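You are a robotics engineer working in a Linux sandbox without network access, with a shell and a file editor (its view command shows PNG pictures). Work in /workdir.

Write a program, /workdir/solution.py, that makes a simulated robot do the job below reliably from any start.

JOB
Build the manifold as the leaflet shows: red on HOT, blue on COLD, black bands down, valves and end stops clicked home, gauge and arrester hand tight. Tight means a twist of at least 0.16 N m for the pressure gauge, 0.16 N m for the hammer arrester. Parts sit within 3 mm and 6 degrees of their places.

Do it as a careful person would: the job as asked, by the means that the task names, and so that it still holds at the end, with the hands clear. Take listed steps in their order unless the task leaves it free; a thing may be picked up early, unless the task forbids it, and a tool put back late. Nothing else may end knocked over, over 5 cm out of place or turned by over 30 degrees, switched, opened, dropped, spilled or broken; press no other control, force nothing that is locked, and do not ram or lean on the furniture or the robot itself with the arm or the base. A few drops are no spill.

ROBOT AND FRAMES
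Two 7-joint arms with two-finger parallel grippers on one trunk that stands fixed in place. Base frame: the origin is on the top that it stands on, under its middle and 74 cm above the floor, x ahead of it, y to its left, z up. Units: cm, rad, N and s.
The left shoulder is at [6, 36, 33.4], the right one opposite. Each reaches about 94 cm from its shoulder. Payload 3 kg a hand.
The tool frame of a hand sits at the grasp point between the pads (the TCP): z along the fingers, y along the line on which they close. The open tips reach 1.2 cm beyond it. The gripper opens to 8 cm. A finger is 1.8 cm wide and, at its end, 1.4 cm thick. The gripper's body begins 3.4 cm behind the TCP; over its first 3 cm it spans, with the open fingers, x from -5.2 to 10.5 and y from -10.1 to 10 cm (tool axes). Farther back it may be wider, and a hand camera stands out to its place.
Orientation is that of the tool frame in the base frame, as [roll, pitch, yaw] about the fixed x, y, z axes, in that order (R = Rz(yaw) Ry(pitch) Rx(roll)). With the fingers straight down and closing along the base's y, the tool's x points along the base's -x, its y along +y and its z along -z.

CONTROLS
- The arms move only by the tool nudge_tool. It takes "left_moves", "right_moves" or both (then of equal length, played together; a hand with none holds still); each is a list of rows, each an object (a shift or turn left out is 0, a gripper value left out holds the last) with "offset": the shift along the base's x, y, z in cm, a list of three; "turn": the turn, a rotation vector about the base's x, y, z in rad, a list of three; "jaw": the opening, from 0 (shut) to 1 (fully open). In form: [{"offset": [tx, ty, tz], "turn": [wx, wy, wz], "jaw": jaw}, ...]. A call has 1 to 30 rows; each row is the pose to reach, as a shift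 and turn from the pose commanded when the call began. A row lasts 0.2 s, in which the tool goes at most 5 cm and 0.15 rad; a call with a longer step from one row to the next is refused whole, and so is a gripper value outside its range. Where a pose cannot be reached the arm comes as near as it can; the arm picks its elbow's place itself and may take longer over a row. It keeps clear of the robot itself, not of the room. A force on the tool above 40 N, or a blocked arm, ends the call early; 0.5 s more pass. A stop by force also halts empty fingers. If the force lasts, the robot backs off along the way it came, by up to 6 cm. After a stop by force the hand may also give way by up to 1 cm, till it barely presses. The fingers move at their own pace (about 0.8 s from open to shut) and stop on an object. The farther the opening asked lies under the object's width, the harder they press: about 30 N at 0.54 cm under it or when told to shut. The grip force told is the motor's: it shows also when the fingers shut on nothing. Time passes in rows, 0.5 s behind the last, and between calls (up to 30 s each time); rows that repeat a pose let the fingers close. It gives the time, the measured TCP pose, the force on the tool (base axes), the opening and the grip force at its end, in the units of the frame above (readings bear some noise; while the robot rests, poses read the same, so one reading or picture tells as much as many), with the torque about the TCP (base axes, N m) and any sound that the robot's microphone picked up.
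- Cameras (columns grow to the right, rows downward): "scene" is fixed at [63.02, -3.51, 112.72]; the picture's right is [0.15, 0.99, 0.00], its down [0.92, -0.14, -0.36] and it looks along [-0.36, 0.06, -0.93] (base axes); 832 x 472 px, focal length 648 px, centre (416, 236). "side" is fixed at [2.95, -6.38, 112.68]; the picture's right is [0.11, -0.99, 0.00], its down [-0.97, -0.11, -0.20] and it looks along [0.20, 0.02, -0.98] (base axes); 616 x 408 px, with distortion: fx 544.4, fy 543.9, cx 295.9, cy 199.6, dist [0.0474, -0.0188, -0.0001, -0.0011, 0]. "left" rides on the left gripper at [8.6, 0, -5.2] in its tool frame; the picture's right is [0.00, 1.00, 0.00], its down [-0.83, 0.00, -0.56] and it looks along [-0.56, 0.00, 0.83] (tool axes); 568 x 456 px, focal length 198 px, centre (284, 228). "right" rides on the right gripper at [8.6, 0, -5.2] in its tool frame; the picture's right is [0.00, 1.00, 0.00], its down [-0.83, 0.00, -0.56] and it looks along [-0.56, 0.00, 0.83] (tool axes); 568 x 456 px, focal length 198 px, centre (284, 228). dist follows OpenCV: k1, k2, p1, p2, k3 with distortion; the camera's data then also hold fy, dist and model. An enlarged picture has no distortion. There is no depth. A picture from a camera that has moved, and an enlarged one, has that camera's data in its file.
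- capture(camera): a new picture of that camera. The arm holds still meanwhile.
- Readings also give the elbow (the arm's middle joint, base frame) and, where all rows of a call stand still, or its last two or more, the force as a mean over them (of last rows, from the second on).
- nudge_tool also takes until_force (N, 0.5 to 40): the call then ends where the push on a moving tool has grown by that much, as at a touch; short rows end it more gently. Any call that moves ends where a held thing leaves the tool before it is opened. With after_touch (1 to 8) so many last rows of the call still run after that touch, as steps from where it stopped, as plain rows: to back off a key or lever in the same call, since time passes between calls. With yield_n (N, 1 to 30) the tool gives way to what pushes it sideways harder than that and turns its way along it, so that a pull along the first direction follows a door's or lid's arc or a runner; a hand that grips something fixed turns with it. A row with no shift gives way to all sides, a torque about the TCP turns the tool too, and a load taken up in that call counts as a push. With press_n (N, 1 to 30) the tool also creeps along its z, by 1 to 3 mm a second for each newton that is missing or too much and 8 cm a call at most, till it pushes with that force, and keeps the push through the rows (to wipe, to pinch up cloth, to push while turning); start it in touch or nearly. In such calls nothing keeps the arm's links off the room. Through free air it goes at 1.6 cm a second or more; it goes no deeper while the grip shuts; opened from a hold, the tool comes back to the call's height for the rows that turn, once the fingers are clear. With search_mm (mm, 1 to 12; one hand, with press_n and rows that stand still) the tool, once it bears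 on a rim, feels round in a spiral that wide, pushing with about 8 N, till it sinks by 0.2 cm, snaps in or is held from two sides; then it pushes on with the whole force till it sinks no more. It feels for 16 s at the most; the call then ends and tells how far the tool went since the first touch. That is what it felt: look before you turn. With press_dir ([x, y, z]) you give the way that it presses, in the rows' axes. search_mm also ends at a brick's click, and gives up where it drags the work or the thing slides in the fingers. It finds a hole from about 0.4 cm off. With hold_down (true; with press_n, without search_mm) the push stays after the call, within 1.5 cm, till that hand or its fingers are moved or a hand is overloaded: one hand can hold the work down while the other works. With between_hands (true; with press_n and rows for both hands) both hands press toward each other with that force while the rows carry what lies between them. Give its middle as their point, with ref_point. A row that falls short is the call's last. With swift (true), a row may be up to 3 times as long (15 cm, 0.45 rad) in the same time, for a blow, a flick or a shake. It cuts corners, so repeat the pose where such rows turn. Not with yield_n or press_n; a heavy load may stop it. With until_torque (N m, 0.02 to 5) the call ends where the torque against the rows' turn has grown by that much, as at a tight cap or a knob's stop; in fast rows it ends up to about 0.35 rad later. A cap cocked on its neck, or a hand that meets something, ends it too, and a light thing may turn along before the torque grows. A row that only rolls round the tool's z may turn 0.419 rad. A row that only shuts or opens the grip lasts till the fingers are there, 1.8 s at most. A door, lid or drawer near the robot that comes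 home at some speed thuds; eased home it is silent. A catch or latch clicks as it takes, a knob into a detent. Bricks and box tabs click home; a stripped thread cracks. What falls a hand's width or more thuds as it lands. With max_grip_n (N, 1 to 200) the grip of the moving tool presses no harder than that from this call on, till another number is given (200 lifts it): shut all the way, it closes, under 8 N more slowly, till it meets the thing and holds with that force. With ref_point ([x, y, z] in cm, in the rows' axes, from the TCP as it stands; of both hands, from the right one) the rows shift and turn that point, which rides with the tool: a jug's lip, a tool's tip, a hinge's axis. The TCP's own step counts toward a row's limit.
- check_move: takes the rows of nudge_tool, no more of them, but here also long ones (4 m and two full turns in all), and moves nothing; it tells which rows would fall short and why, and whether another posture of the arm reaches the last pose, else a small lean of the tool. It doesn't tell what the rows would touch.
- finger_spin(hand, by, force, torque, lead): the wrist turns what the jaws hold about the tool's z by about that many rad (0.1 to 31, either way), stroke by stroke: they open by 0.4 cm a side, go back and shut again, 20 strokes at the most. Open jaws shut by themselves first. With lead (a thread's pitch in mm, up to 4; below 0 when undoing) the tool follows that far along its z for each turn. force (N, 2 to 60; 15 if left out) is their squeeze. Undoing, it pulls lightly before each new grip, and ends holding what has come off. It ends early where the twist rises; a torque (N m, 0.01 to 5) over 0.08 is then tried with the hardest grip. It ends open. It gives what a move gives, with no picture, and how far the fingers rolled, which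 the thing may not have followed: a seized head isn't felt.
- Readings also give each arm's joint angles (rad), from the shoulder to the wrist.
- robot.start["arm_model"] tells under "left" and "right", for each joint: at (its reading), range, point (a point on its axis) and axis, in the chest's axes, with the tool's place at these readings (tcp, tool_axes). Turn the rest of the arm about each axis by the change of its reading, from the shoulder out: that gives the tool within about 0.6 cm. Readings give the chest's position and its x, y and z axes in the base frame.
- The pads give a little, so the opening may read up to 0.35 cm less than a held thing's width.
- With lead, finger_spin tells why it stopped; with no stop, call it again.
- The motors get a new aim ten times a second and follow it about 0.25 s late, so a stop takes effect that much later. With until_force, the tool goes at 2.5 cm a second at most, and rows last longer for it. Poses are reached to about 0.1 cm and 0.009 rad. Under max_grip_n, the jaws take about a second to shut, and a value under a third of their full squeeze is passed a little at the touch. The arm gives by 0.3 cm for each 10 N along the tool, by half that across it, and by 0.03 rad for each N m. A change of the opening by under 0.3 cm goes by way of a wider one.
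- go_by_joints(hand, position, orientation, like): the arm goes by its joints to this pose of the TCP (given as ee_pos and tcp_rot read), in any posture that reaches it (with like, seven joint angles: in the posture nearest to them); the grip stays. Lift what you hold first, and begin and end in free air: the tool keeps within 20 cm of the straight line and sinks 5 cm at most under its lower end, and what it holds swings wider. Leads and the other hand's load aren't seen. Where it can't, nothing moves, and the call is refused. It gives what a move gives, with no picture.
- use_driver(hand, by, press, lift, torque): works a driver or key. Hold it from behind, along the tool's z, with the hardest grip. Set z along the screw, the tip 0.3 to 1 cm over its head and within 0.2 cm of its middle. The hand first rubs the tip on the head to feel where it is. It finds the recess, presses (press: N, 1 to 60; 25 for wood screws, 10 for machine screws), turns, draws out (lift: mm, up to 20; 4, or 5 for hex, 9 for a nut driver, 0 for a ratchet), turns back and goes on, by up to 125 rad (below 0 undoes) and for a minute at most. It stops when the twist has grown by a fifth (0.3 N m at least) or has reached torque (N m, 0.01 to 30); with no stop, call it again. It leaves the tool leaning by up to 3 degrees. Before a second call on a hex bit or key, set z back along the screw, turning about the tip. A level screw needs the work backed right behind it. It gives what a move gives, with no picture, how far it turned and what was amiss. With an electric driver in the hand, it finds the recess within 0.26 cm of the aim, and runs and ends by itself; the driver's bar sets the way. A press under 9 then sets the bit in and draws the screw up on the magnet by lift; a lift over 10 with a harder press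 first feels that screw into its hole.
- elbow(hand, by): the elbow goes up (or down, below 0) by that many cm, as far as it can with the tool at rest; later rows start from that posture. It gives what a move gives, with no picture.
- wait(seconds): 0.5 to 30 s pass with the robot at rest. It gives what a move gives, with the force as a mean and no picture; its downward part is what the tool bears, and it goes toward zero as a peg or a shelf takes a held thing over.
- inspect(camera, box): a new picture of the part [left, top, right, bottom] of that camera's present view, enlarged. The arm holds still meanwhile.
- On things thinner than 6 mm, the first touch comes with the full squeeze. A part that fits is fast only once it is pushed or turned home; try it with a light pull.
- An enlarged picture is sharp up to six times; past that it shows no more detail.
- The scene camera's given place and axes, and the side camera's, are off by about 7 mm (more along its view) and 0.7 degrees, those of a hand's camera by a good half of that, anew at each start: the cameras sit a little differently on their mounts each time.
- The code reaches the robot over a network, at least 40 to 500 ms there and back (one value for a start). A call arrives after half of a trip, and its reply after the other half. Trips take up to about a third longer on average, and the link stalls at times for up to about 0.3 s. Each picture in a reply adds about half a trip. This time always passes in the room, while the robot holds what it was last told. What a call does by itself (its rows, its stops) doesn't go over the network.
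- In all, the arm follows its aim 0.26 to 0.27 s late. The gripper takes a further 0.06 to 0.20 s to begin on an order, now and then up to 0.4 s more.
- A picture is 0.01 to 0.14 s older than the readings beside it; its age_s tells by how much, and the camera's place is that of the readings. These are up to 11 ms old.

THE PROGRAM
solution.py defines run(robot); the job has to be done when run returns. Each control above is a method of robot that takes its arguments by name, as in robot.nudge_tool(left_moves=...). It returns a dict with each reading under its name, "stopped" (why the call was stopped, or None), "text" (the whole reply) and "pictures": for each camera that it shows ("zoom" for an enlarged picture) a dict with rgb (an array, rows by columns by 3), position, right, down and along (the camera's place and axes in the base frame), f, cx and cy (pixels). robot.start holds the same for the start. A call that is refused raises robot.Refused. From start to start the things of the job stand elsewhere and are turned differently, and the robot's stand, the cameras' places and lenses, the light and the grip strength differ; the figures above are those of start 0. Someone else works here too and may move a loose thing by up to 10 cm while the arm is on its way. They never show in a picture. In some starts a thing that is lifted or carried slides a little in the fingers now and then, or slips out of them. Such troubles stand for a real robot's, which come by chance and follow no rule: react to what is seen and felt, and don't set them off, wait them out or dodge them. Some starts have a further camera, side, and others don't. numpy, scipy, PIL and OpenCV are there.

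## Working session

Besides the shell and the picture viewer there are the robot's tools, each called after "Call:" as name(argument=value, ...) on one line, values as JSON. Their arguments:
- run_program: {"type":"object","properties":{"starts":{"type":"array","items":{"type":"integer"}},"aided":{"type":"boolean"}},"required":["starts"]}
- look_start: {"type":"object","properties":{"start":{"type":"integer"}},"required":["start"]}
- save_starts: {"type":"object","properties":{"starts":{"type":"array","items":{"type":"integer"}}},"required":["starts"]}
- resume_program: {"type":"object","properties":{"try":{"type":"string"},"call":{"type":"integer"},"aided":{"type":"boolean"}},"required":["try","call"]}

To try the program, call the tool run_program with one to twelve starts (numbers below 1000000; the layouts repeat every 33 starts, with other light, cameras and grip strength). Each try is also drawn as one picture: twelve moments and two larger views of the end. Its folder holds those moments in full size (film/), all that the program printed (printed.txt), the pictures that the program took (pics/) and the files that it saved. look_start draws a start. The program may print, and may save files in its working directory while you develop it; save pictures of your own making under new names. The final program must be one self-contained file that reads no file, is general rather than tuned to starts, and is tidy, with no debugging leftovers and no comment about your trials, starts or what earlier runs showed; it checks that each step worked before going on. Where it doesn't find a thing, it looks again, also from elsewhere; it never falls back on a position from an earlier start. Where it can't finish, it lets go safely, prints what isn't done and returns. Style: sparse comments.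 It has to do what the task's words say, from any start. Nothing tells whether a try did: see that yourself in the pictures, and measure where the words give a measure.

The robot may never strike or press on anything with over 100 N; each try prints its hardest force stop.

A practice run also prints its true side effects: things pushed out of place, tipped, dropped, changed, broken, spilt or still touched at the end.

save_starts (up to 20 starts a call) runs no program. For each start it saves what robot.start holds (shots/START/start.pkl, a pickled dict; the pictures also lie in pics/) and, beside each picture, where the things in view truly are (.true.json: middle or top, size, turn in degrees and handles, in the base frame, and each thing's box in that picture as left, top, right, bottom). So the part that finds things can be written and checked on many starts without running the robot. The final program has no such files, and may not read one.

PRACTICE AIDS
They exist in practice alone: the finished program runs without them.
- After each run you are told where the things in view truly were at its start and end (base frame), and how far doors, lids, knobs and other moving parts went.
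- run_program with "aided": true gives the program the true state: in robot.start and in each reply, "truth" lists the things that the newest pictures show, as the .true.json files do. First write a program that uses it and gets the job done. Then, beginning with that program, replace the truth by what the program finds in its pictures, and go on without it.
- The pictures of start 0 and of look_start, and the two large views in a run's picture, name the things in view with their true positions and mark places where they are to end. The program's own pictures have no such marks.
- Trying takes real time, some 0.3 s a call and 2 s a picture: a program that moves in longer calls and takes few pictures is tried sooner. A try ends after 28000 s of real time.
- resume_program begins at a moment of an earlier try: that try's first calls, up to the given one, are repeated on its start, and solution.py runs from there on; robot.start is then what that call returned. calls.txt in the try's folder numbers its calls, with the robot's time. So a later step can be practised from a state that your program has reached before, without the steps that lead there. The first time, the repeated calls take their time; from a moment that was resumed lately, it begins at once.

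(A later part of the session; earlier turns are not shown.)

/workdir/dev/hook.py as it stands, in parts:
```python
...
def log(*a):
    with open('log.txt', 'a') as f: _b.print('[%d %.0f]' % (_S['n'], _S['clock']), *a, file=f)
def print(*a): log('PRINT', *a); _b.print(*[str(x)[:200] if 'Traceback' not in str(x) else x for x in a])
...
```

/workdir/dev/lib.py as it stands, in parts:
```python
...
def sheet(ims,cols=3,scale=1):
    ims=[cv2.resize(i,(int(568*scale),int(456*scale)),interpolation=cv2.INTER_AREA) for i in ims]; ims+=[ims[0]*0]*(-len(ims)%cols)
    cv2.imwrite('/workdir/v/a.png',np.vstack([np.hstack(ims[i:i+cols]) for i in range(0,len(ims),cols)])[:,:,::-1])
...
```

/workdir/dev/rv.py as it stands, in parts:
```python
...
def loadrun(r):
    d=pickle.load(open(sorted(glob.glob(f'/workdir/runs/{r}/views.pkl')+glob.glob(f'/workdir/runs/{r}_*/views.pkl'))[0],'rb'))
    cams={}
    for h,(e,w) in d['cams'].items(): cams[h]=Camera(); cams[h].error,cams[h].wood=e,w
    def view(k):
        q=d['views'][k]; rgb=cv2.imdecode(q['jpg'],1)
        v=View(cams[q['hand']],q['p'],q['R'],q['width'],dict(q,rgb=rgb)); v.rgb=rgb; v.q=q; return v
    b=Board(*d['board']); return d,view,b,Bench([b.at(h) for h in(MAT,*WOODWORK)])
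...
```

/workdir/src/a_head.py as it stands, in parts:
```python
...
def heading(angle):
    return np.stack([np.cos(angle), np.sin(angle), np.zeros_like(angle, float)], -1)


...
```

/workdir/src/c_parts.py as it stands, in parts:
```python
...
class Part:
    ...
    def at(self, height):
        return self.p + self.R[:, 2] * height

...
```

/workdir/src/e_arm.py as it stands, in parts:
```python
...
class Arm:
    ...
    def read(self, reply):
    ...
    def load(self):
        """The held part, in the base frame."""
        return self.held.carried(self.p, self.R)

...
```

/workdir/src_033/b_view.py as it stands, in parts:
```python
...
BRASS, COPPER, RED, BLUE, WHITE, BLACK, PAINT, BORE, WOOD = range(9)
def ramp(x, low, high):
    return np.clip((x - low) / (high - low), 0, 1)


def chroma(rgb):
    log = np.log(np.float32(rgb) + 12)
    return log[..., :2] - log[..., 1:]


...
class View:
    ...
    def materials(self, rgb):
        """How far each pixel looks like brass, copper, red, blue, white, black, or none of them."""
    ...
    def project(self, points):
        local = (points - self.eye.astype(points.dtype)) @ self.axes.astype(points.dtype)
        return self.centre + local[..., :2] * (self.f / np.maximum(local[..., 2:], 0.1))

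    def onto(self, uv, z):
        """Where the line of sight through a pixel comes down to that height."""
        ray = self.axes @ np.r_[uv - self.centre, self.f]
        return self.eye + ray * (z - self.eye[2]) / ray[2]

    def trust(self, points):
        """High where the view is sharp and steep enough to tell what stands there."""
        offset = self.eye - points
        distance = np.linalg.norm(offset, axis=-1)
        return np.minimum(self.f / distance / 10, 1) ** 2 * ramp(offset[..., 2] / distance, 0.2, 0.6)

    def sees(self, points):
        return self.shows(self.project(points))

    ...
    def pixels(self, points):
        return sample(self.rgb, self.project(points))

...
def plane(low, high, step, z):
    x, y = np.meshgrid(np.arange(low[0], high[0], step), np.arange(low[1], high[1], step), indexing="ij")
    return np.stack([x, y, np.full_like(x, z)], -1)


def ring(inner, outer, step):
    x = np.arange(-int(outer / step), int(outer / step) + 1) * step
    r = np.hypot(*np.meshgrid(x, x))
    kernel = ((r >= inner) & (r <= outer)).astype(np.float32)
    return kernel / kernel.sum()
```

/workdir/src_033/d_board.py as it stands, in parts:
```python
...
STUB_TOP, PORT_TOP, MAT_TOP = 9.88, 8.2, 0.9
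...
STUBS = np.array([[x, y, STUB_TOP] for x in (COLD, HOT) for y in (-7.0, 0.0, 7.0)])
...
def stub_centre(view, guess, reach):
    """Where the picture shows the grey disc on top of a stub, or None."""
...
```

```bash
cd /workdir; cat dev/rv.py; cat src/d_*.py; python3 dev/rv.py 037_start8 3 1 36 38 42 46
```

```text
exec(open('/workdir/dev/lib.py').read())
def mkpart(t): return Part([x for x in SHAPES if x.name==t[0]][0],t[1].copy(),t[2].copy(),t[3],t[4])
def loadrun(r):
    d=pickle.load(open(sorted(glob.glob(f'/workdir/runs/{r}/views.pkl')+glob.glob(f'/workdir/runs/{r}_*/views.pkl'))[0],'rb'))
    cams={}
    for h,(e,w) in d['cams'].items(): cams[h]=Camera(); cams[h].error,cams[h].wood=e,w
    def view(k):
        q=d['views'][k]; rgb=cv2.imdecode(q['jpg'],1)
        v=View(cams[q['hand']],q['p'],q['R'],q['width'],dict(q,rgb=rgb)); v.rgb=rgb; v.q=q; return v
    b=Board(*d['board']); return d,view,b,Bench([b.at(h) for h in(MAT,*WOODWORK)])
def outline(v,part,im,c=(0,255,0)):
    pts=part.shape.outline((v.eye-part.p)@part.R)[0]
    for u in v.project(part.p+pts@part.R.T): cv2.circle(im,(int(u[0]*4-2),int(u[1]*4-2)),3,c,-1,cv2.LINE_AA,2)
    return im
if __name__=='__main__' and sys.argv[0].endswith('rv.py'):
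    d,view,b,ground=loadrun(sys.argv[1]); ims=[]
    for k in sys.argv[4:]:
        v=view(int(k)); im=v.rgb.copy()
        for n in v.q['notes']: outline(v,mkpart(n[1]),im)
        cv2.putText(im,k,(5,25),0,.8,(255,255,0),2); ims.append(im)
    sheet(ims,int(sys.argv[2]),float(sys.argv[3]))
# ---------------------------------------------------------------- the board

STUB_TOP, PORT_TOP, MAT_TOP = 9.88, 8.2, 0.9
COLD, HOT = -4.8, 4.8
STUBS = np.array([[x, y, STUB_TOP] for x in (COLD, HOT) for y in (-7.0, 0.0, 7.0)])
PORT_Y = 14.3
LABELS = {BLUE: -9.2, RED: 11.9}
MAT = box([-16.0, -40.5, 0], [18.0, 47.5, MAT_TOP])
WOODWORK = [box([-11.0, -12.5, 0], [13.5, 19.5, 2.8]), *(box([x - 2, -35, 0], [x + 2, -17, 2.8]) for x in (5.0, 12.5)),
            *(box([7.8, y - 1.7, 0], [11.2, y + 1.7, 2.8]) for y in (28.0, 38.0))]
TRAY = [box([-26, 49.9, 0], [35, 90, 5.3]), box([-26, 51.5, 0], [35, 90, 9.5])]
TABLE = box([-26, -40.5, 0], [32, 49, 0])
HEADER = Shape("header", (0, 30.5, 1.6, COPPER, COPPER), (6.7, 8.1, 1.95, PAINT, PAINT), (21.7, 23.1, 1.95, PAINT, PAINT))
STUB = Shape("stub", (0, 4.0, 0.635, COPPER, COPPER), (0, 1.6, 0.9, COPPER, COPPER))
PORT = Shape("port", (0, 2.5, 1.15, BRASS, BRASS))
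MARKS = ([(x, y, 5.8, COPPER) for x in (COLD, HOT) for y in (-10, -8.5, -5.5, -2, 2, 3.5, 5, 9)]
         + [(x, y, 5.8, BRASS) for x in (COLD, HOT) for y in (14.5, 17.5, 18.5)]
         + [(x + dx, y, 5.5, colour) for x, colour in ((COLD, BLUE), (HOT, RED)) for dx in (-1.4, 1.4) for y in (-3.8, 11.2)]
         + [(x, y, 2.8, colour) for colour, x in LABELS.items() for y in (0.6, 2.5, 4.5, 6.4)])


@dataclass
class Board:
    """The jig with its mat and racks. Its frame lies under the stubs, x from COLD to HOT and y towards the ports."""
    p: np.ndarray
    yaw: float

    def at(self, local):
        return self.p + np.asarray(local, float) @ turn(UP * self.yaw).T

    def fittings(self):
        along = frame(heading(self.yaw + np.pi / 2), UP)
        return ([Part(HEADER, self.at([x, -11.2, 4.8]), along) for x in (COLD, HOT)]
                + [Part(STUB, self.at(stub - UP * STUB.length), np.eye(3)) for stub in STUBS]
                + [Part(PORT, self.at([x, PORT_Y, PORT_TOP - PORT.length]), np.eye(3)) for x in (COLD, HOT)])

    def hulls(self):
        """Everything on it that has a part's colour."""
        labels = [self.at(box([x - 1.3, -0.2, 2.7], [x + 1.3, 7.2, 2.8])) for x in LABELS.values()]
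        return labels + all_hulls(self.fittings(), 0.2)


def find_board(view):
    """A first guess from the pipes, clips and labels in one wide view, or None."""
    marks = np.array(MARKS)
    colours = marks[:, 3].astype(int)
    image = np.concatenate([view.materials(rows)[..., :WHITE] for rows in np.array_split(view.rgb, 12)])
    centre, yaw = view.eye * [1, 1, 0], 0.0
    for reach, step, swing in ((36, 1.5, np.pi), (2, 0.25, 0.15)):
        blurred = cv2.GaussianBlur(image, (0, 0), 2.5 * step)
        places = plane(centre - reach, centre + reach, step, 0).reshape(-1, 1, 3)
        best = -1
        for angle in yaw + np.arange(-swing, swing, step / 15):
            uv = view.project(np.float32(places + marks[:, :3] @ turn(UP * angle).T))
            u, v = view.cells(uv)
            scores = (blurred[v, u, colours] * view.shows(uv)).mean(1)
            if scores.max() > best:
                best, centre, yaw = scores.max(), places[scores.argmax(), 0], angle
    return Board(centre, yaw) if best > 0.45 else None


def stub_centre(view, guess, reach):
    """Where the picture shows the grey disc on top of a stub, or None."""
    step = 0.06
    grid = plane(guess - reach - 1, guess + reach + 1, step, guess[2])
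    if not view.sees(grid).all():
        return None
    warm = chroma(view.pixels(grid)).sum(-1)
    warm = np.abs(warm - np.median(warm) + 0.45)
    score = cv2.filter2D(np.minimum(warm, 0.9), -1, ring(0.62, 0.95, step)) - 1.5 * cv2.filter2D(warm, -1, ring(0, 0.42, step))
    centre = grid.reshape(-1, 3)[np.where(np.linalg.norm(grid - guess, axis=-1) < reach, score, -9).argmax()]
    spokes = heading(np.linspace(0, 2 * np.pi, 40, endpoint=False))
    radii = np.linspace(0.25, 0.8, 23)
    for _ in range(3):
        rise = np.diff(view.pixels(centre + spokes[:, None] * radii[:, None]) @ [1, 0, -1], axis=1)
        weight = np.maximum(rise - 0.5 * rise.max(1, keepdims=True), 0) + 1e-9
        edge = weight @ (radii[1:] + radii[:-1]) / 2 / weight.sum(1)
        fit = least_squares(lambda c: spokes[:, :2] @ c[:2] + c[2] - edge, [0, 0, 0.55], loss="cauchy", f_scale=0.03)
        centre = centre + [fit.x[0], fit.x[1], 0]
    if np.median(np.abs(fit.fun)) < 0.03 and abs(fit.x[2] - 0.55) < 0.07:
        return view.project(centre)
    return None


def calibrate(views, board):
    """Fits the board and the cameras' mounts to the stubs in the views; tells whether that worked."""
    cameras = list(dict.fromkeys(view.camera for view in views))
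    for reach in (1.5, 0.6, 0.3):
        found = [(view, stub, stub_centre(view, board.at(stub), reach)) for view in views for stub in STUBS]
        found = [entry for entry in found if entry[2] is not None]
        if min(sum(view.camera is camera for view, _, _ in found) for camera in cameras) < 14:
            return False

        def misfit(x):
            moved, errors = Board(np.r_[x[:2], 0], x[2]), x[3:].reshape(-1, 6)
            lens = {view: view.camera.place(view.p, view.R, errors[cameras.index(view.camera)]) for view in views}
            out = []
            for view, stub, uv in found:
                local = (moved.at(stub) - lens[view][0]) @ lens[view][1]
                out.append(view.centre + view.f * local[:2] / local[2] - uv)
            return np.r_[np.ravel(out), np.ravel(errors * [0.2, 0.2, 0.2, 10, 10, 10])]

        fit = least_squares(misfit, np.r_[board.p[:2], board.yaw, np.ravel([c.error for c in cameras])], loss="cauchy", f_scale=0.4)
        board.p, board.yaw = np.r_[fit.x[:2], 0], fit.x[2]
        for camera, error in zip(cameras, fit.x[3:].reshape(-1, 6)):
            camera.error = error
        for view in views:
            view.settle()
    strip = board.at(plane((-2, -6), (2, 12), 0.3, 2.8))
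    for camera in cameras:
        camera.wood = np.median(np.concatenate([chroma(v.pixels(strip))[v.sees(strip)] for v in views if v.camera is camera]), 0)
    return np.median(np.abs(fit.fun)) < 0.35


def find_leaflet(views, board):
    """Slices of the sloping card behind the board, from where its print agrees between the views."""
    prints = [(view, cv2.GaussianBlur(view.rgb[..., 1], (0, 0), view.f / 130)) for view in views]
    y, z = np.meshgrid(np.arange(-30, 40, 0.5), np.arange(3, 16, 0.5), indexing="ij")

    def agreement(foot, slope, part=np.s_[:]):
        points = np.float32(board.at(np.stack([foot + slope * z[part], y[part], z[part]], -1)))
        details, seen = [], np.array([view.sees(points) for view, _ in prints])
        for view, grey in prints:
            detail = np.log(sample(grey, view.project(points)) + 12)
            detail -= cv2.blur(detail, (5, 5))
            details.append(detail / np.sqrt(cv2.blur(detail ** 2, (5, 5)) + 1e-4))
        details, count = np.array(details) * seen, seen.sum(0)
        return ((details.sum(0) ** 2 - (details ** 2).sum(0)) / (count * (count - 1) + 1)).mean(1)

    middles, slopes = np.meshgrid(np.arange(20, 34, 0.5), np.arange(0.2, 0.9, 0.1))
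    foot, slope = max(zip((middles - 9 * slopes).ravel(), slopes.ravel()), key=lambda c: agreement(*c, np.s_[45:90]).mean())
    profile = ndi.gaussian_filter1d(agreement(foot, slope), 2)
    if profile.max() < 0.25:
        return []
    card = y[profile > 0.25 * profile.max(), 0]
    return [board.at(box([foot + slope * (top - 1) - 0.3, card.min() - 2, 0], [foot + 30, card.max() + 2, top])) for top in range(1, 26)]
```

View /workdir/v/a.png

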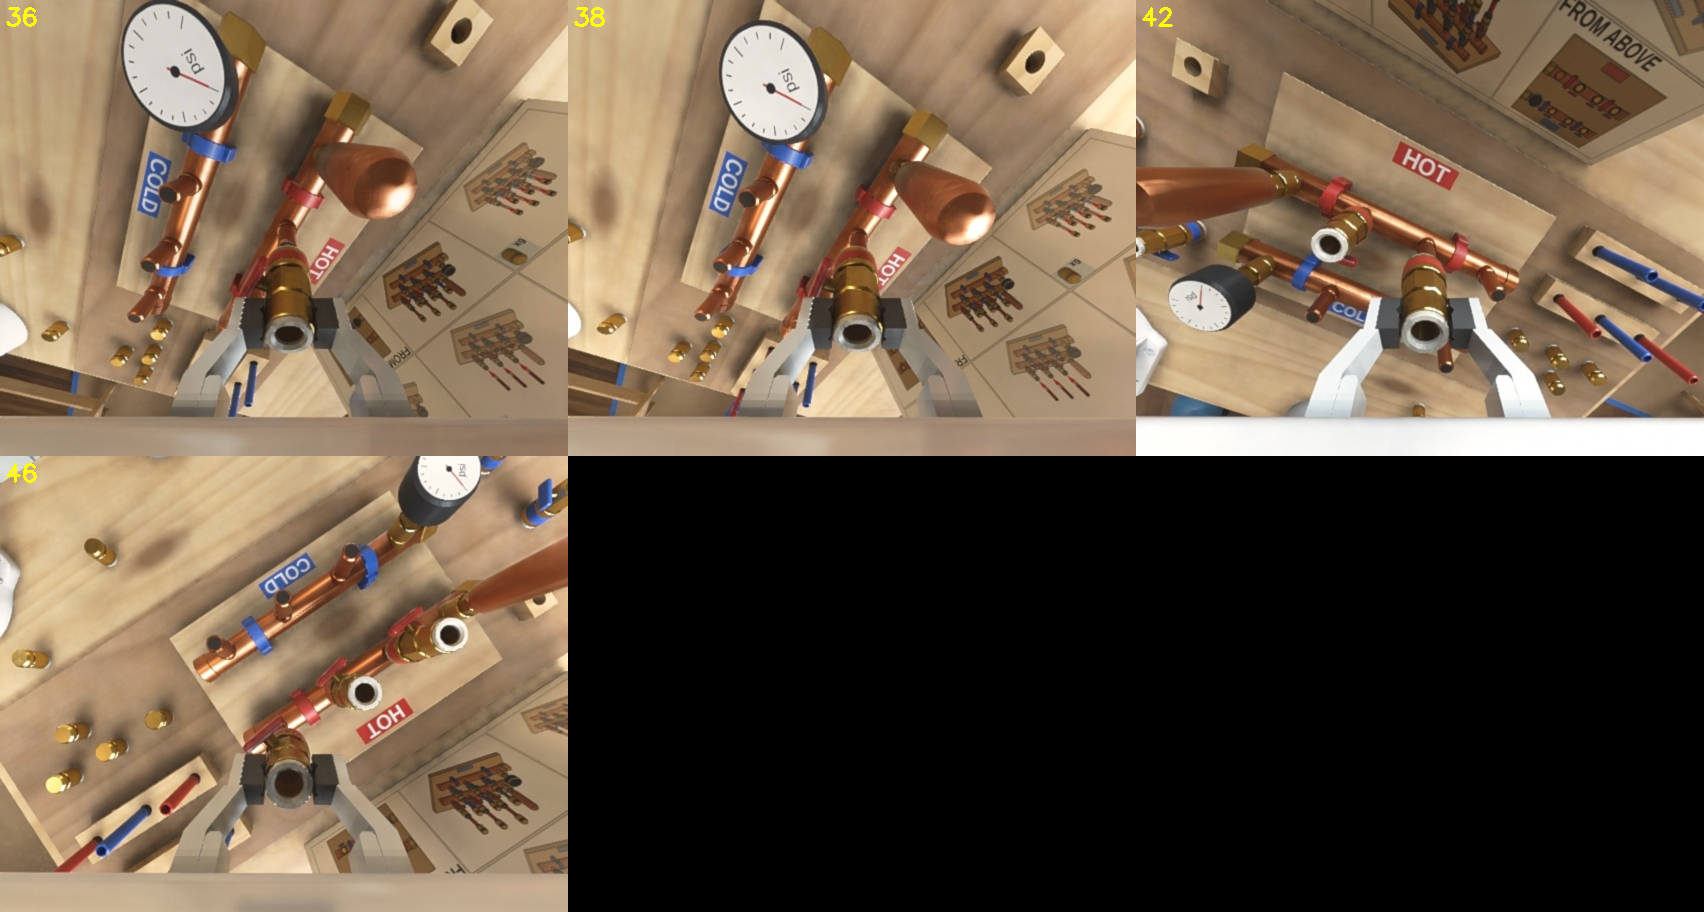

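```bash
cd /workdir; cat > dev/t_tr.py <<'EOF'
exec(open('/workdir/dev/rv.py').read())
d,view,b,ground=loadrun(sys.argv[1])
ims=[]
for k in sys.argv[2:]:
    v=view(int(k)); im=v.rgb.copy()
    for s in STUBS:
        st=b.at(s)
        out=[]
        for reach in (1.2,0.6):
            uv=stub_centre(v,st,reach)
            out.append(None if uv is None else np.round((v.onto(uv,STUB_TOP)-st)[:2],2))
            if uv is not None: cv2.circle(im,(int(uv[0]),int(uv[1])),3 if reach>1 else 6,(0,255,0),1)
        u=v.project(st); cv2.circle(im,(int(u[0]),int(u[1])),1,(0,255,255),-1)
        print(k,s[:2],out)
    ims.append(im[100:400,80:420])
sheet(ims,3,1.8)
EOF
python3 dev/t_tr.py 037_start8 33 36 38 42 46
```

```text
33 [-4.8 -7. ] [None, None]
33 [-4.8  0. ] [None, array([-0.11,  0.22])]
33 [-4.8  7. ] [array([-0.21,  0.22]), array([-0.21,  0.22])]
33 [ 4.8 -7. ] [None, None]
33 [4.8 0. ] [None, None]
33 [4.8 7. ] [array([-0.2 ,  0.36]), array([-0.2 ,  0.36])]
36 [-4.8 -7. ] [array([1.1 , 0.74]), None]
36 [-4.8  0. ] [None, None]
36 [-4.8  7. ] [None, array([-0.16,  0.24])]
36 [ 4.8 -7. ] [None, None]
36 [4.8 0. ] [None, None]
36 [4.8 7. ] [None, None]
38 [-4.8 -7. ] [None, None]
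38 [-4.8  0. ] [None, None]
38 [-4.8  7. ] [array([-0.17,  0.2 ]), array([-0.17,  0.2 ])]
38 [ 4.8 -7. ] [None, None]
38 [4.8 0. ] [None, None]
38 [4.8 7. ] [None, array([-0.4 , -0.33])]
42 [-4.8 -7. ] [None, None]
42 [-4.8  0. ] [None, None]
42 [-4.8  7. ] [None, None]
42 [ 4.8 -7. ] [None, None]
42 [4.8 0. ] [None, None]
42 [4.8 7. ] [None, None]
46 [-4.8 -7. ] [array([0.  , 0.21]), array([0.  , 0.21])]
46 [-4.8  0. ] [array([-0.03,  0.21]), array([-0.03,  0.21])]
46 [-4.8  7. ] [array([0.04, 0.77]), None]
46 [ 4.8 -7. ] [None, None]
46 [4.8 0. ] [None, None]
46 [4.8 7. ] [None, array([0.54, 0.14])]
```

View /workdir/v/a.png

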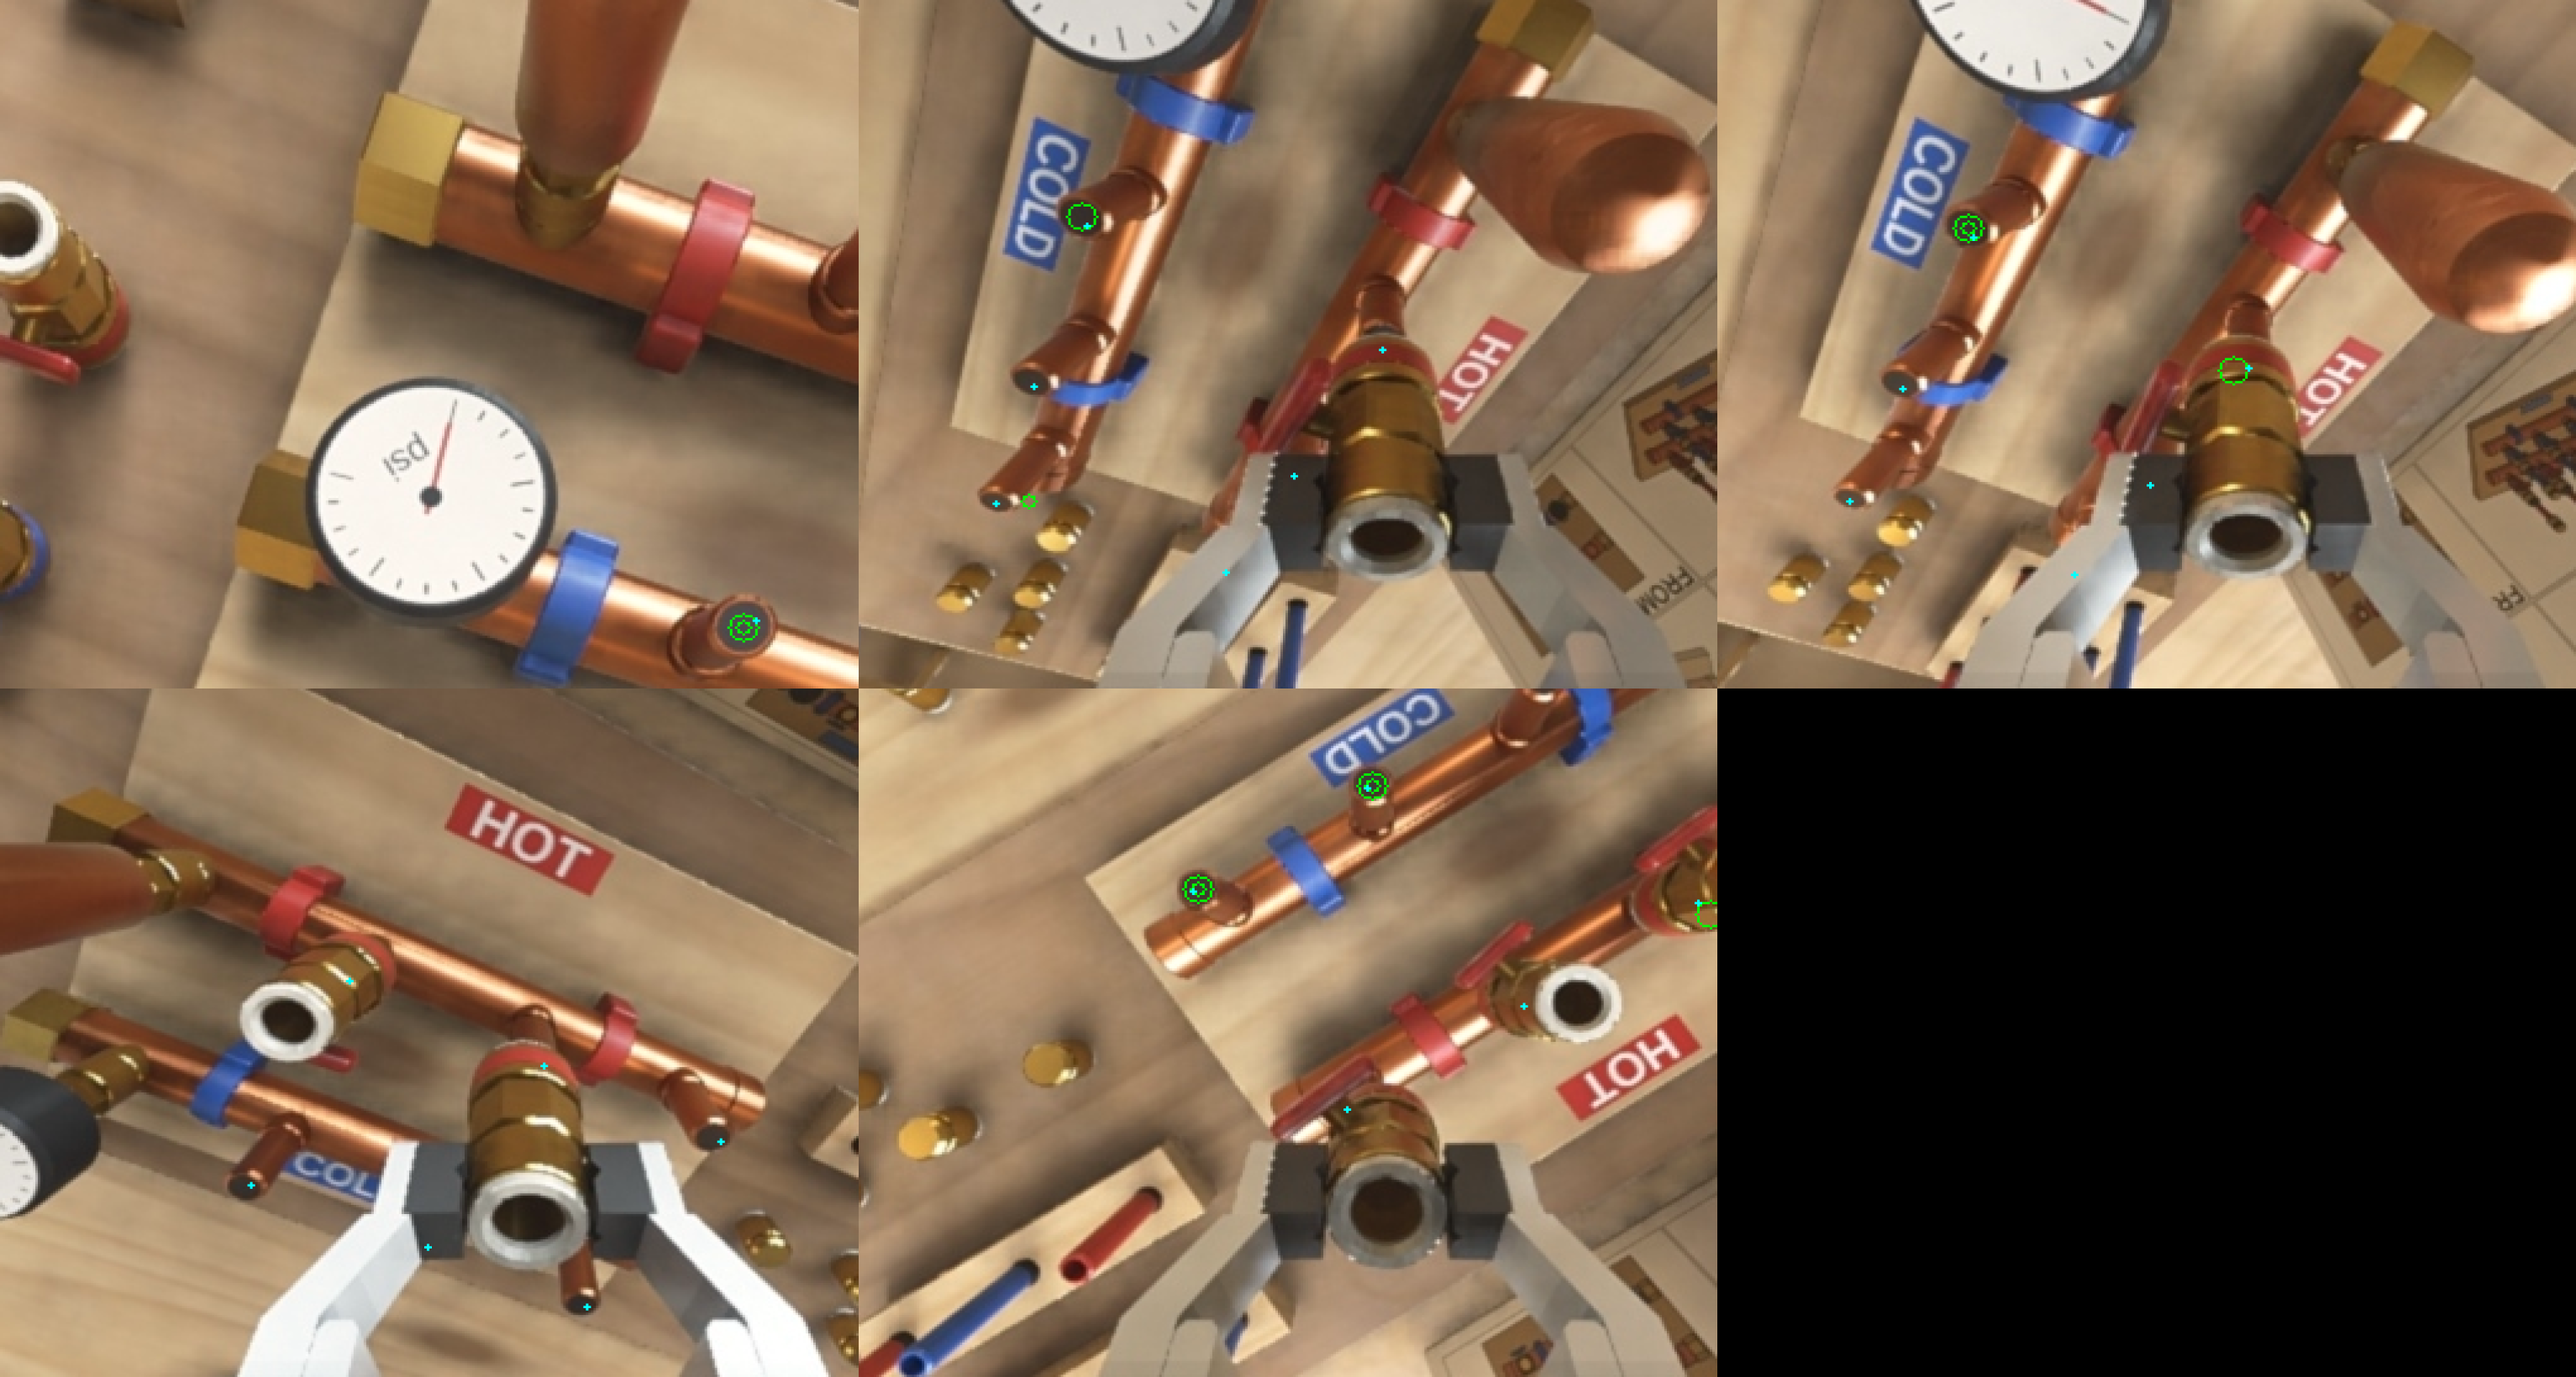

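```bash
cd /workdir; cat src/b_*.py; cat dev/lib.py
```

```text
# ---------------------------------------------------------------- pictures

LENS_PLACE = np.array([8.6, 0.0, -5.15])
LENS_AXES = frame([-0.563, 0.0, 0.8265], [0.0, 1.0, 0.0])
BRASS, COPPER, RED, BLUE, WHITE, BLACK, PAINT, BORE, WOOD = range(9)


def ramp(x, low, high):
    return np.clip((x - low) / (high - low), 0, 1)


def chroma(rgb):
    log = np.log(np.float32(rgb) + 12)
    return log[..., :2] - log[..., 1:]


def hand_boxes(width, grow=0.0):
    """The gripper in its tool frame: the fingers, the palm, and then what lies behind the camera."""
    half = width / 2
    finger = [box([-0.9, half, -0.8], [0.9, half + 1.4, 1.2], grow), box([-1.05, half, -3.6], [1.05, half + 2.6, -0.8], grow)]
    return [*finger, *(piece * [1, -1, 1] for piece in finger), box([-2.0, -10.3, -5.5], [2.0, 10.3, -3.5], grow),
            box([-3.1, -10.3, -12], [3.1, 10.3, -5.5], grow), box([-5.3, -1.6, -8.5], [10.8, 1.6, -3.4], grow),
            box([-4.0, -9.5, -17], [4.0, 9.5, -12], grow), box([-4.5, -4.5, -26], [4.5, 4.5, -12], grow)]


class Camera:
    """A hand camera: the error of its mount and the colour that it gives bare wood."""

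    def __init__(self):
        self.error = np.zeros(6)
        self.wood = np.zeros(2)

    def place(self, p, R, error=None):
        error = self.error if error is None else error
        return p + R @ (LENS_PLACE + LENS_AXES @ error[:3]), R @ LENS_AXES @ turn(error[3:])


class View:
    def __init__(self, camera, p, R, width, picture):
        self.camera, self.p, self.R = camera, p, R
        self.f, self.centre = float(picture["f"]), np.float32([picture["cx"], picture["cy"]])
        self.rgb = cv2.GaussianBlur(np.ascontiguousarray(picture["rgb"], np.uint8), (0, 0), 0.6)
        self.settle()
        self.blind = self.cover([p + hull @ R.T for hull in hand_boxes(width, 0.12)[:5]])

    def settle(self):
        self.eye, self.axes = self.camera.place(self.p, self.R)

    @cached_property
    def light(self):
        """How bright wood is in this picture."""
        pixels = self.rgb[::6, ::6].reshape(-1, 3)
        off = np.linalg.norm(chroma(pixels) - self.camera.wood, axis=1)
        return float(np.median(pixels[off <= max(0.12, np.quantile(off, 0.05)), 1]))

    def materials(self, rgb):
        """How far each pixel looks like brass, copper, red, blue, white, black, or none of them."""
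        a, b = np.moveaxis(chroma(rgb) - np.float32(self.camera.wood), -1, 0)
        light = np.log((np.float32(rgb[..., 1]) + 12) / (self.light + 12))
        red, blue = ramp(a - 2 * np.maximum(b, 0), 0.25, 0.45), ramp(-b, 0.27, 0.42)
        brass = ramp(b, 0.1, 0.27) * ramp(b - a, -0.05, 0.1)
        copper = ramp(a, 0.13, 0.25) * ramp(a - b, -0.05, 0.08) * (1 - red)
        white = ramp(-a - b, 0.1, 0.24) * ramp(light, -0.25, 0.1) * (1 - blue)
        black = ramp(-light - 1.2 * (a + b), 0.4, 0.8) * ramp(-light, 0.1, 0.3) * (1 - blue)
        classes = [brass, copper, red, blue, white, black]
        return np.stack(classes + [np.maximum(1 - sum(classes), 0)], -1)

    def project(self, points):
        local = (points - self.eye.astype(points.dtype)) @ self.axes.astype(points.dtype)
        return self.centre + local[..., :2] * (self.f / np.maximum(local[..., 2:], 0.1))

    def onto(self, uv, z):
        """Where the line of sight through a pixel comes down to that height."""
        ray = self.axes @ np.r_[uv - self.centre, self.f]
        return self.eye + ray * (z - self.eye[2]) / ray[2]

    def trust(self, points):
        """High where the view is sharp and steep enough to tell what stands there."""
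        offset = self.eye - points
        distance = np.linalg.norm(offset, axis=-1)
        return np.minimum(self.f / distance / 10, 1) ** 2 * ramp(offset[..., 2] / distance, 0.2, 0.6)

    def sees(self, points):
        return self.shows(self.project(points))

    def cells(self, uv):
        return uv[..., 0].astype(int).clip(0, self.rgb.shape[1] - 1), uv[..., 1].astype(int).clip(0, self.rgb.shape[0] - 1)

    def shows(self, uv):
        """Inside the picture and clear of the hand itself."""
        u, v = self.cells(uv)
        return (u > 0) & (v > 0) & (u < self.rgb.shape[1] - 1) & (v < self.rgb.shape[0] - 1) & ~self.blind[v, u]

    def cover(self, hulls):
        mask = np.zeros(self.rgb.shape[:2], np.uint8)
        for hull in hulls:
            if ((hull - self.eye) @ self.axes[:, 2]).min() > 0.5:
                cv2.fillConvexPoly(mask, cv2.convexHull(np.rint(self.project(hull) - 0.5).astype(np.int32)), 1)
        return mask > 0

    def pixels(self, points):
        return sample(self.rgb, self.project(points))

    def colours(self, points):
        return self.materials(self.pixels(points)) * self.sees(points)[..., None]


def sample(image, uv):
    flat = (uv.reshape(-1, 2) - 0.5).astype(np.float32)
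    count = len(flat)
    flat = np.resize(flat, (count // 500 + 1, 500, 2))
    out = cv2.remap(image, flat, None, cv2.INTER_LINEAR, borderMode=cv2.BORDER_REPLICATE)
    return np.float32(out.reshape(flat.size // 2, -1)[:count]).reshape(uv.shape[:-1] + image.shape[2:])


def plane(low, high, step, z):
    x, y = np.meshgrid(np.arange(low[0], high[0], step), np.arange(low[1], high[1], step), indexing="ij")
    return np.stack([x, y, np.full_like(x, z)], -1)


def ring(inner, outer, step):
    x = np.arange(-int(outer / step), int(outer / step) + 1) * step
    r = np.hypot(*np.meshgrid(x, x))
    kernel = ((r >= inner) & (r <= outer)).astype(np.float32)
    return kernel / kernel.sum()


import glob,pickle,time,sys,os
for _f in sorted(glob.glob('/workdir/src/[a-y]_*.py')): exec(compile(open(_f).read(),_f,'exec'))
np.set_printoptions(precision=3,suppress=True,linewidth=170)
def load(s,cal=True):
    d=pickle.load(open(glob.glob(f'/workdir/runs/02[01]_start{s}/survey.pkl')[0],'rb'))
    cams={h:Camera() for h in('left','right')}; c=None
    if cal:
        c=pickle.load(open(f'/workdir/dev/cal{s}.pkl','rb'))
        for h in cams: cams[h].error,cams[h].wood=c[h]
    vs=[]
    for q in d['views']:
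        v=View(cams[q['hand']],q['p'],q['R'],8,q); v.tag=q['tag']; v.hand=q['hand']; vs.append(v)
    return d,cams,vs,(Board(c['board'][0]*[1,1,0],c['board'][1]) if cal else None)
ST=[0,1,3,4,6,8,11,12,14,18,19,21,22,23]
def draw(v,hulls,im=None,c=(0,255,0)):
    im=v.rgb.copy() if im is None else im
    cs,_=cv2.findContours(v.cover(hulls).astype(np.uint8),cv2.RETR_LIST,cv2.CHAIN_APPROX_NONE); cv2.drawContours(im,cs,-1,c,1)
    return im
def sheet(ims,cols=3,scale=1):
    ims=[cv2.resize(i,(int(568*scale),int(456*scale)),interpolation=cv2.INTER_AREA) for i in ims]; ims+=[ims[0]*0]*(-len(ims)%cols)
    cv2.imwrite('/workdir/v/a.png',np.vstack([np.hstack(ims[i:i+cols]) for i in range(0,len(ims),cols)])[:,:,::-1])
class FakeRobot:
    start=pickle.load(open('/workdir/shots/0/start.pkl','rb'))
def parts_of(s): return [Part([x for x in SHAPES if x.name==n][0],p,R,c,m) for n,p,R,c,m in pickle.load(open(f'/workdir/dev/parts{s}.pkl','rb'))]
def yl(R): return round(float(wrap(bearing(R[:,1])-np.pi/2)),2),round(float(np.arcsin(R[2,0])),2)
```

```bash
cd /workdir; cat > dev/t_tr2.py <<'EOF'
exec(open('/workdir/dev/rv.py').read())
import re
def stub2(view, guess, reach):
    step = 0.06
    grid = plane(guess - reach - 1, guess + reach + 1, step, guess[2])
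    seen = view.sees(grid)
    if seen.mean()<.3: return None
    rgb=view.pixels(grid)
    grey = view.materials(rgb)[..., BLACK]*seen
    score = cv2.filter2D(grey, -1, ring(0, 0.45, step)) - cv2.filter2D(np.maximum(grey,~seen), -1, ring(0.68, 0.95, step))
    k=np.where(np.linalg.norm(grid - guess, axis=-1) < reach, score, -9).argmax()
    centre = grid.reshape(-1, 3)[k]
    spokes = heading(np.linspace(0, 2 * np.pi, 40, endpoint=False))
    radii = np.linspace(0.25, 0.8, 23)
    c0=centre
    for _ in range(3):
        rise = np.diff(view.pixels(centre + spokes[:, None] * radii[:, None]) @ [1, 0, -1], axis=1)
        weight = np.maximum(rise - 0.5 * rise.max(1, keepdims=True), 0) + 1e-9
        edge = weight @ (radii[1:] + radii[:-1]) / 2 / weight.sum(1)
        fit = least_squares(lambda c: spokes[:, :2] @ c[:2] + c[2] - edge, [0, 0, 0.55], loss="cauchy", f_scale=0.03)
        centre = centre + [fit.x[0], fit.x[1], 0]
    inner=view.pixels(centre+.2*spokes).mean(0)
    return np.r_[centre[:2],c0[:2],score.ravel()[k],np.median(np.abs(fit.fun)),fit.x[2],view.trust(centre),chroma(inner)-view.camera.wood,np.log((inner[1]+12)/(view.light+12))]
rows=[]
for r in sorted(glob.glob('runs/037_start*')+glob.glob('runs/033_start*')):
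    try: d,view,b,ground=loadrun(os.path.basename(r))
    except Exception: continue
    L=open(r+'/log.txt').read()
    ins=[(int(m[0]),m[1],m[2]) for m in re.findall(r'\[(\d+) \d+\]   insert valve (\d) on (\w+) True',L)]
    for k,q in enumerate(d['views']):
        if q['n']>(ins[-1][0] if ins else 0): break
        if k>11 and q['point'] is not None and not (q['half']<12 and q['half']>6): continue
        v=view(k)
        for s in STUBS:
            if any(n<q['n'] and round(2-s[1]/7)==int(a) and (h=='HOT')==(s[0]>0) for n,a,h in ins): continue
            st=b.at(s)
            if not v.sees(st): continue
            o=stub2(v,st,1.2); old=stub_centre(v,st,1.2)
            if o is None: continue
            o[:2]-=st[:2]; o[2:4]-=st[:2]
            rows.append((os.path.basename(r),k,s[0],s[1],old is not None,o))
pickle.dump(rows,open('dev/stubs.pkl','wb'))
EOF
time timeout 550 python3 dev/t_tr2.py; cat > /tmp/a.py <<'EOF'
import pickle,numpy as np
np.set_printoptions(precision=2,suppress=True,linewidth=170)
rows=pickle.load(open('/workdir/dev/stubs.pkl','rb'))
O=np.array([r[5] for r in rows]); k=np.array([r[1] for r in rows]); old=np.array([r[4] for r in rows])
cal=(k>=1)&(k<=10)
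print(len(O),cal.sum())
for name,m in(('cal',cal),('later',k>11)):
    print(name,'old found',old[m].mean())
    for lo,hi in((-9,.1),(.1,.2),(.2,.3),(.3,.4),(.4,.5),(.5,.6),(.6,.8),(.8,2)):
        s=m&(O[:,4]>lo)&(O[:,4]<=hi)
        if s.any():
            e=np.hypot(O[s,0],O[s,1]); print(lo,hi,s.sum(),'old',old[s].sum(),'err',np.quantile(e,[.5,.9,.99,1]),'res',np.quantile(O[s,5],[.5,.9]),'r',np.quantile(O[s,6],[.05,.5,.95]),'c-e',np.quantile(np.hypot(*(O[s,:2]-O[s,2:4]).T),[.5,.95]))
g=cal&(np.hypot(O[:,0],O[:,1])<.1)
print(np.quantile(O[g,8:],[0,.01,.1,.5,.9,.99,1],axis=0))
EOF
python3 /tmp/a.py
```

```text
2686 1320
cal old found 0.7893939393939394
-9 0.1 38 old 34 err [1.17 1.23 1.52 1.56] res [0.02 0.04] r [0.45 0.52 0.55] c-e [0.08 0.46]
0.1 0.2 9 old 5 err [0.03 0.06 0.09 0.09] res [0.02 0.02] r [0.46 0.51 0.52] c-e [0.05 0.1 ]
0.2 0.3 7 old 6 err [0.03 0.04 0.04 0.04] res [0.02 0.02] r [0.48 0.52 0.55] c-e [0.03 0.07]
0.3 0.4 11 old 8 err [0.04 0.06 0.06 0.06] res [0.02 0.02] r [0.46 0.5  0.54] c-e [0.05 0.1 ]
0.4 0.5 15 old 12 err [0.03 0.06 0.07 0.07] res [0.02 0.02] r [0.46 0.5  0.54] c-e [0.05 0.14]
0.5 0.6 18 old 14 err [0.03 0.04 0.04 0.04] res [0.02 0.02] r [0.46 0.5  0.51] c-e [0.04 0.1 ]
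0.6 0.8 121 old 85 err [0.03 0.06 0.1  0.11] res [0.01 0.02] r [0.46 0.5  0.54] c-e [0.05 0.13]
0.8 2 1101 old 878 err [0.03 0.07 0.12 0.2 ] res [0.01 0.02] r [0.47 0.54 0.59] c-e [0.05 0.12]
later old found 0.4619124797406807
-9 0.1 172 old 21 err [0.86 1.33 1.53 1.59] res [0.04 0.07] r [0.41 0.52 0.61] c-e [0.16 0.39]
0.1 0.2 66 old 13 err [0.68 1.31 1.7  1.72] res [0.03 0.06] r [0.36 0.51 0.61] c-e [0.11 0.45]
0.2 0.3 51 old 8 err [0.87 1.3  1.6  1.71] res [0.04 0.07] r [0.35 0.51 0.6 ] c-e [0.14 0.39]
0.3 0.4 53 old 9 err [0.69 1.2  1.36 1.44] res [0.03 0.06] r [0.41 0.52 0.59] c-e [0.08 0.39]
0.4 0.5 54 old 6 err [0.66 1.15 1.47 1.5 ] res [0.03 0.07] r [0.45 0.54 0.6 ] c-e [0.12 0.42]
0.5 0.6 50 old 15 err [0.45 1.29 1.52 1.52] res [0.02 0.05] r [0.46 0.54 0.59] c-e [0.11 0.3 ]
0.6 0.8 111 old 48 err [0.32 1.08 1.5  1.52] res [0.01 0.04] r [0.48 0.54 0.59] c-e [0.06 0.23]
0.8 2 677 old 450 err [0.22 0.78 1.31 1.38] res [0.01 0.02] r [0.48 0.55 0.59] c-e [0.06 0.13]
[[-0.22 -0.37 -1.27]
 [-0.19 -0.33 -1.19]
 [-0.17 -0.28 -1.01]
 [-0.13 -0.22 -0.75]
 [-0.07 -0.16 -0.42]
 [-0.01 -0.11 -0.16]
 [ 0.03 -0.03  0.01]]
real	1m14.691s
user	1m12.561s
sys	0m1.130s
```

```bash
cd /workdir; python3 - <<'EOF'
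s=open('dev/t_tr2.py').read()
s=s.replace("grey = view.materials(rgb)[..., BLACK]*seen","grey = ramp(-np.linalg.norm(chroma(rgb) - view.camera.wood - GREY, axis=-1), -0.27, -0.12) * seen * ramp(-rgb[...,1]/view.light,-1.4,-1.0)")
s=s.replace("import re","import re\nGREY=np.array([-.14,-.23])")
s=s.replace("glob.glob('runs/037_start*')+glob.glob('runs/033_start*')","glob.glob('runs/037_start*')+glob.glob('runs/033_start*')")
open('dev/t_tr2.py','w').write(s)
EOF
timeout 550 python3 dev/t_tr2.py; cat >> /tmp/a.py <<'EOF'
# consistency of later views: compare with rigid fit of all strong detections within +-4 views
from scipy.optimize import least_squares
import collections
by=collections.defaultdict(list)
for r in rows:
    if r[1]>11: by[r[0]].append(r)
out=[]
for run,rs in by.items():
    for r in rs:
        near=[q for q in rs if abs(q[1]-r[1])<=3 and q is not r and q[5][4]>.6 and q[5][5]<.03]
        if len({(q[2],q[3]) for q in near})<3: continue
        P=np.array([[q[2],q[3]] for q in near]); D=np.array([q[5][:2] for q in near])
        f=lambda x,P,D: (x[:2]+x[2]*np.c_[-P[:,1],P[:,0]]-D).ravel()
        x=least_squares(f,np.r_[np.median(D,0),0],args=(P,D),loss='cauchy',f_scale=.05).x
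        out.append(np.r_[np.linalg.norm(f(x,np.array([r[2:4]]),r[5][None,:2])),r[5][4:8],np.hypot(*(r[5][:2]-r[5][2:4])),r[4]])
out=np.array(out)
for lo,hi in((-9,.1),(.1,.3),(.3,.4),(.4,.5),(.5,.6),(.6,.7),(.7,.8),(.8,2)):
    s=(out[:,1]>lo)&(out[:,1]<=hi); print(lo,hi,s.sum(),np.quantile(out[s,0],[.5,.9,.99,1]) if s.any() else '', (out[s,0]>.3).sum())
for name,s in(('old',out[:,6]>0),('new',(out[:,1]>.5)&(out[:,2]<.035)&(out[:,5]<.2)),('new2',(out[:,1]>.55)&(out[:,2]<.03)&(out[:,5]<.2)&(abs(out[:,3]-.53)<.08))):
    print(name,s.sum(),np.quantile(out[s,0],[.5,.9,.99,1]),(out[s,0]>.3).sum())
EOF
python3 /tmp/a.py
```

```text
2686 1320
cal old found 0.7893939393939394
-9 0.1 2 old 1 err [0.04 0.06 0.07 0.07] res [0.03 0.03] r [0.49 0.52 0.54] c-e [0.27 0.29]
0.1 0.2 4 old 0 err [0.07 0.09 0.09 0.09] res [0.02 0.04] r [0.48 0.51 0.53] c-e [0.21 0.26]
0.2 0.3 6 old 4 err [0.06 0.09 0.12 0.13] res [0.02 0.03] r [0.46 0.48 0.51] c-e [0.25 0.31]
0.3 0.4 25 old 12 err [0.06 0.09 0.31 0.37] res [0.02 0.03] r [0.48 0.52 0.58] c-e [0.11 0.21]
0.4 0.5 48 old 20 err [0.04 0.16 1.45 1.45] res [0.02 0.03] r [0.44 0.5  0.58] c-e [0.1  0.28]
0.5 0.6 70 old 41 err [0.04 0.07 0.14 0.15] res [0.02 0.03] r [0.45 0.5  0.54] c-e [0.08 0.21]
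0.6 0.8 320 old 232 err [0.04 0.08 0.17 0.23] res [0.02 0.03] r [0.46 0.51 0.57] c-e [0.06 0.19]
0.8 2 845 old 732 err [0.02 0.05 0.08 0.19] res [0.01 0.02] r [0.49 0.54 0.59] c-e [0.04 0.1 ]
later old found 0.4619124797406807
-9 0.1 107 old 4 err [1.05 1.36 1.52 1.54] res [0.04 0.07] r [0.42 0.52 0.61] c-e [0.16 0.37]
0.1 0.2 48 old 5 err [1.08 1.37 1.7  1.72] res [0.04 0.06] r [0.34 0.52 0.57] c-e [0.15 0.52]
0.2 0.3 61 old 4 err [0.87 1.32 1.54 1.61] res [0.04 0.06] r [0.39 0.52 0.59] c-e [0.17 0.42]
0.3 0.4 78 old 8 err [0.72 1.27 1.48 1.71] res [0.04 0.06] r [0.33 0.53 0.64] c-e [0.14 0.33]
0.4 0.5 55 old 8 err [0.57 1.35 1.51 1.51] res [0.03 0.05] r [0.44 0.53 0.64] c-e [0.12 0.33]
0.5 0.6 61 old 15 err [0.43 1.29 1.52 1.53] res [0.03 0.06] r [0.44 0.52 0.58] c-e [0.1  0.32]
0.6 0.8 156 old 66 err [0.23 1.09 1.44 1.5 ] res [0.02 0.04] r [0.45 0.52 0.59] c-e [0.08 0.18]
0.8 2 668 old 460 err [0.22 0.77 1.3  1.38] res [0.01 0.02] r [0.5  0.56 0.59] c-e [0.05 0.11]
[[-0.22 -0.37 -1.27]
 [-0.19 -0.33 -1.19]
 [-0.17 -0.28 -1.01]
 [-0.13 -0.22 -0.74]
 [-0.07 -0.17 -0.39]
 [-0.02 -0.11  0.  ]
 [ 0.03 -0.03  0.18]]
-9 0.1 75 [1.08 1.61 2.11 2.19] 65
0.1 0.3 50 [0.47 1.4  1.58 1.64] 26
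0.3 0.4 37 [0.12 1.24 1.68 1.89] 12
0.4 0.5 36 [0.09 1.34 1.62 1.68] 14
0.5 0.6 45 [0.1  1.1  2.31 2.53] 14
0.6 0.7 60 [0.05 0.19 0.69 1.03] 3
0.7 0.8 76 [0.04 0.11 0.45 0.63] 2
0.8 2 606 [0.04 0.07 0.44 0.76] 11
old 516 [0.04 0.08 0.58 1.36] 10
new 750 [0.04 0.08 0.45 0.76] 15
new2 727 [0.04 0.08 0.43 0.76] 13
```

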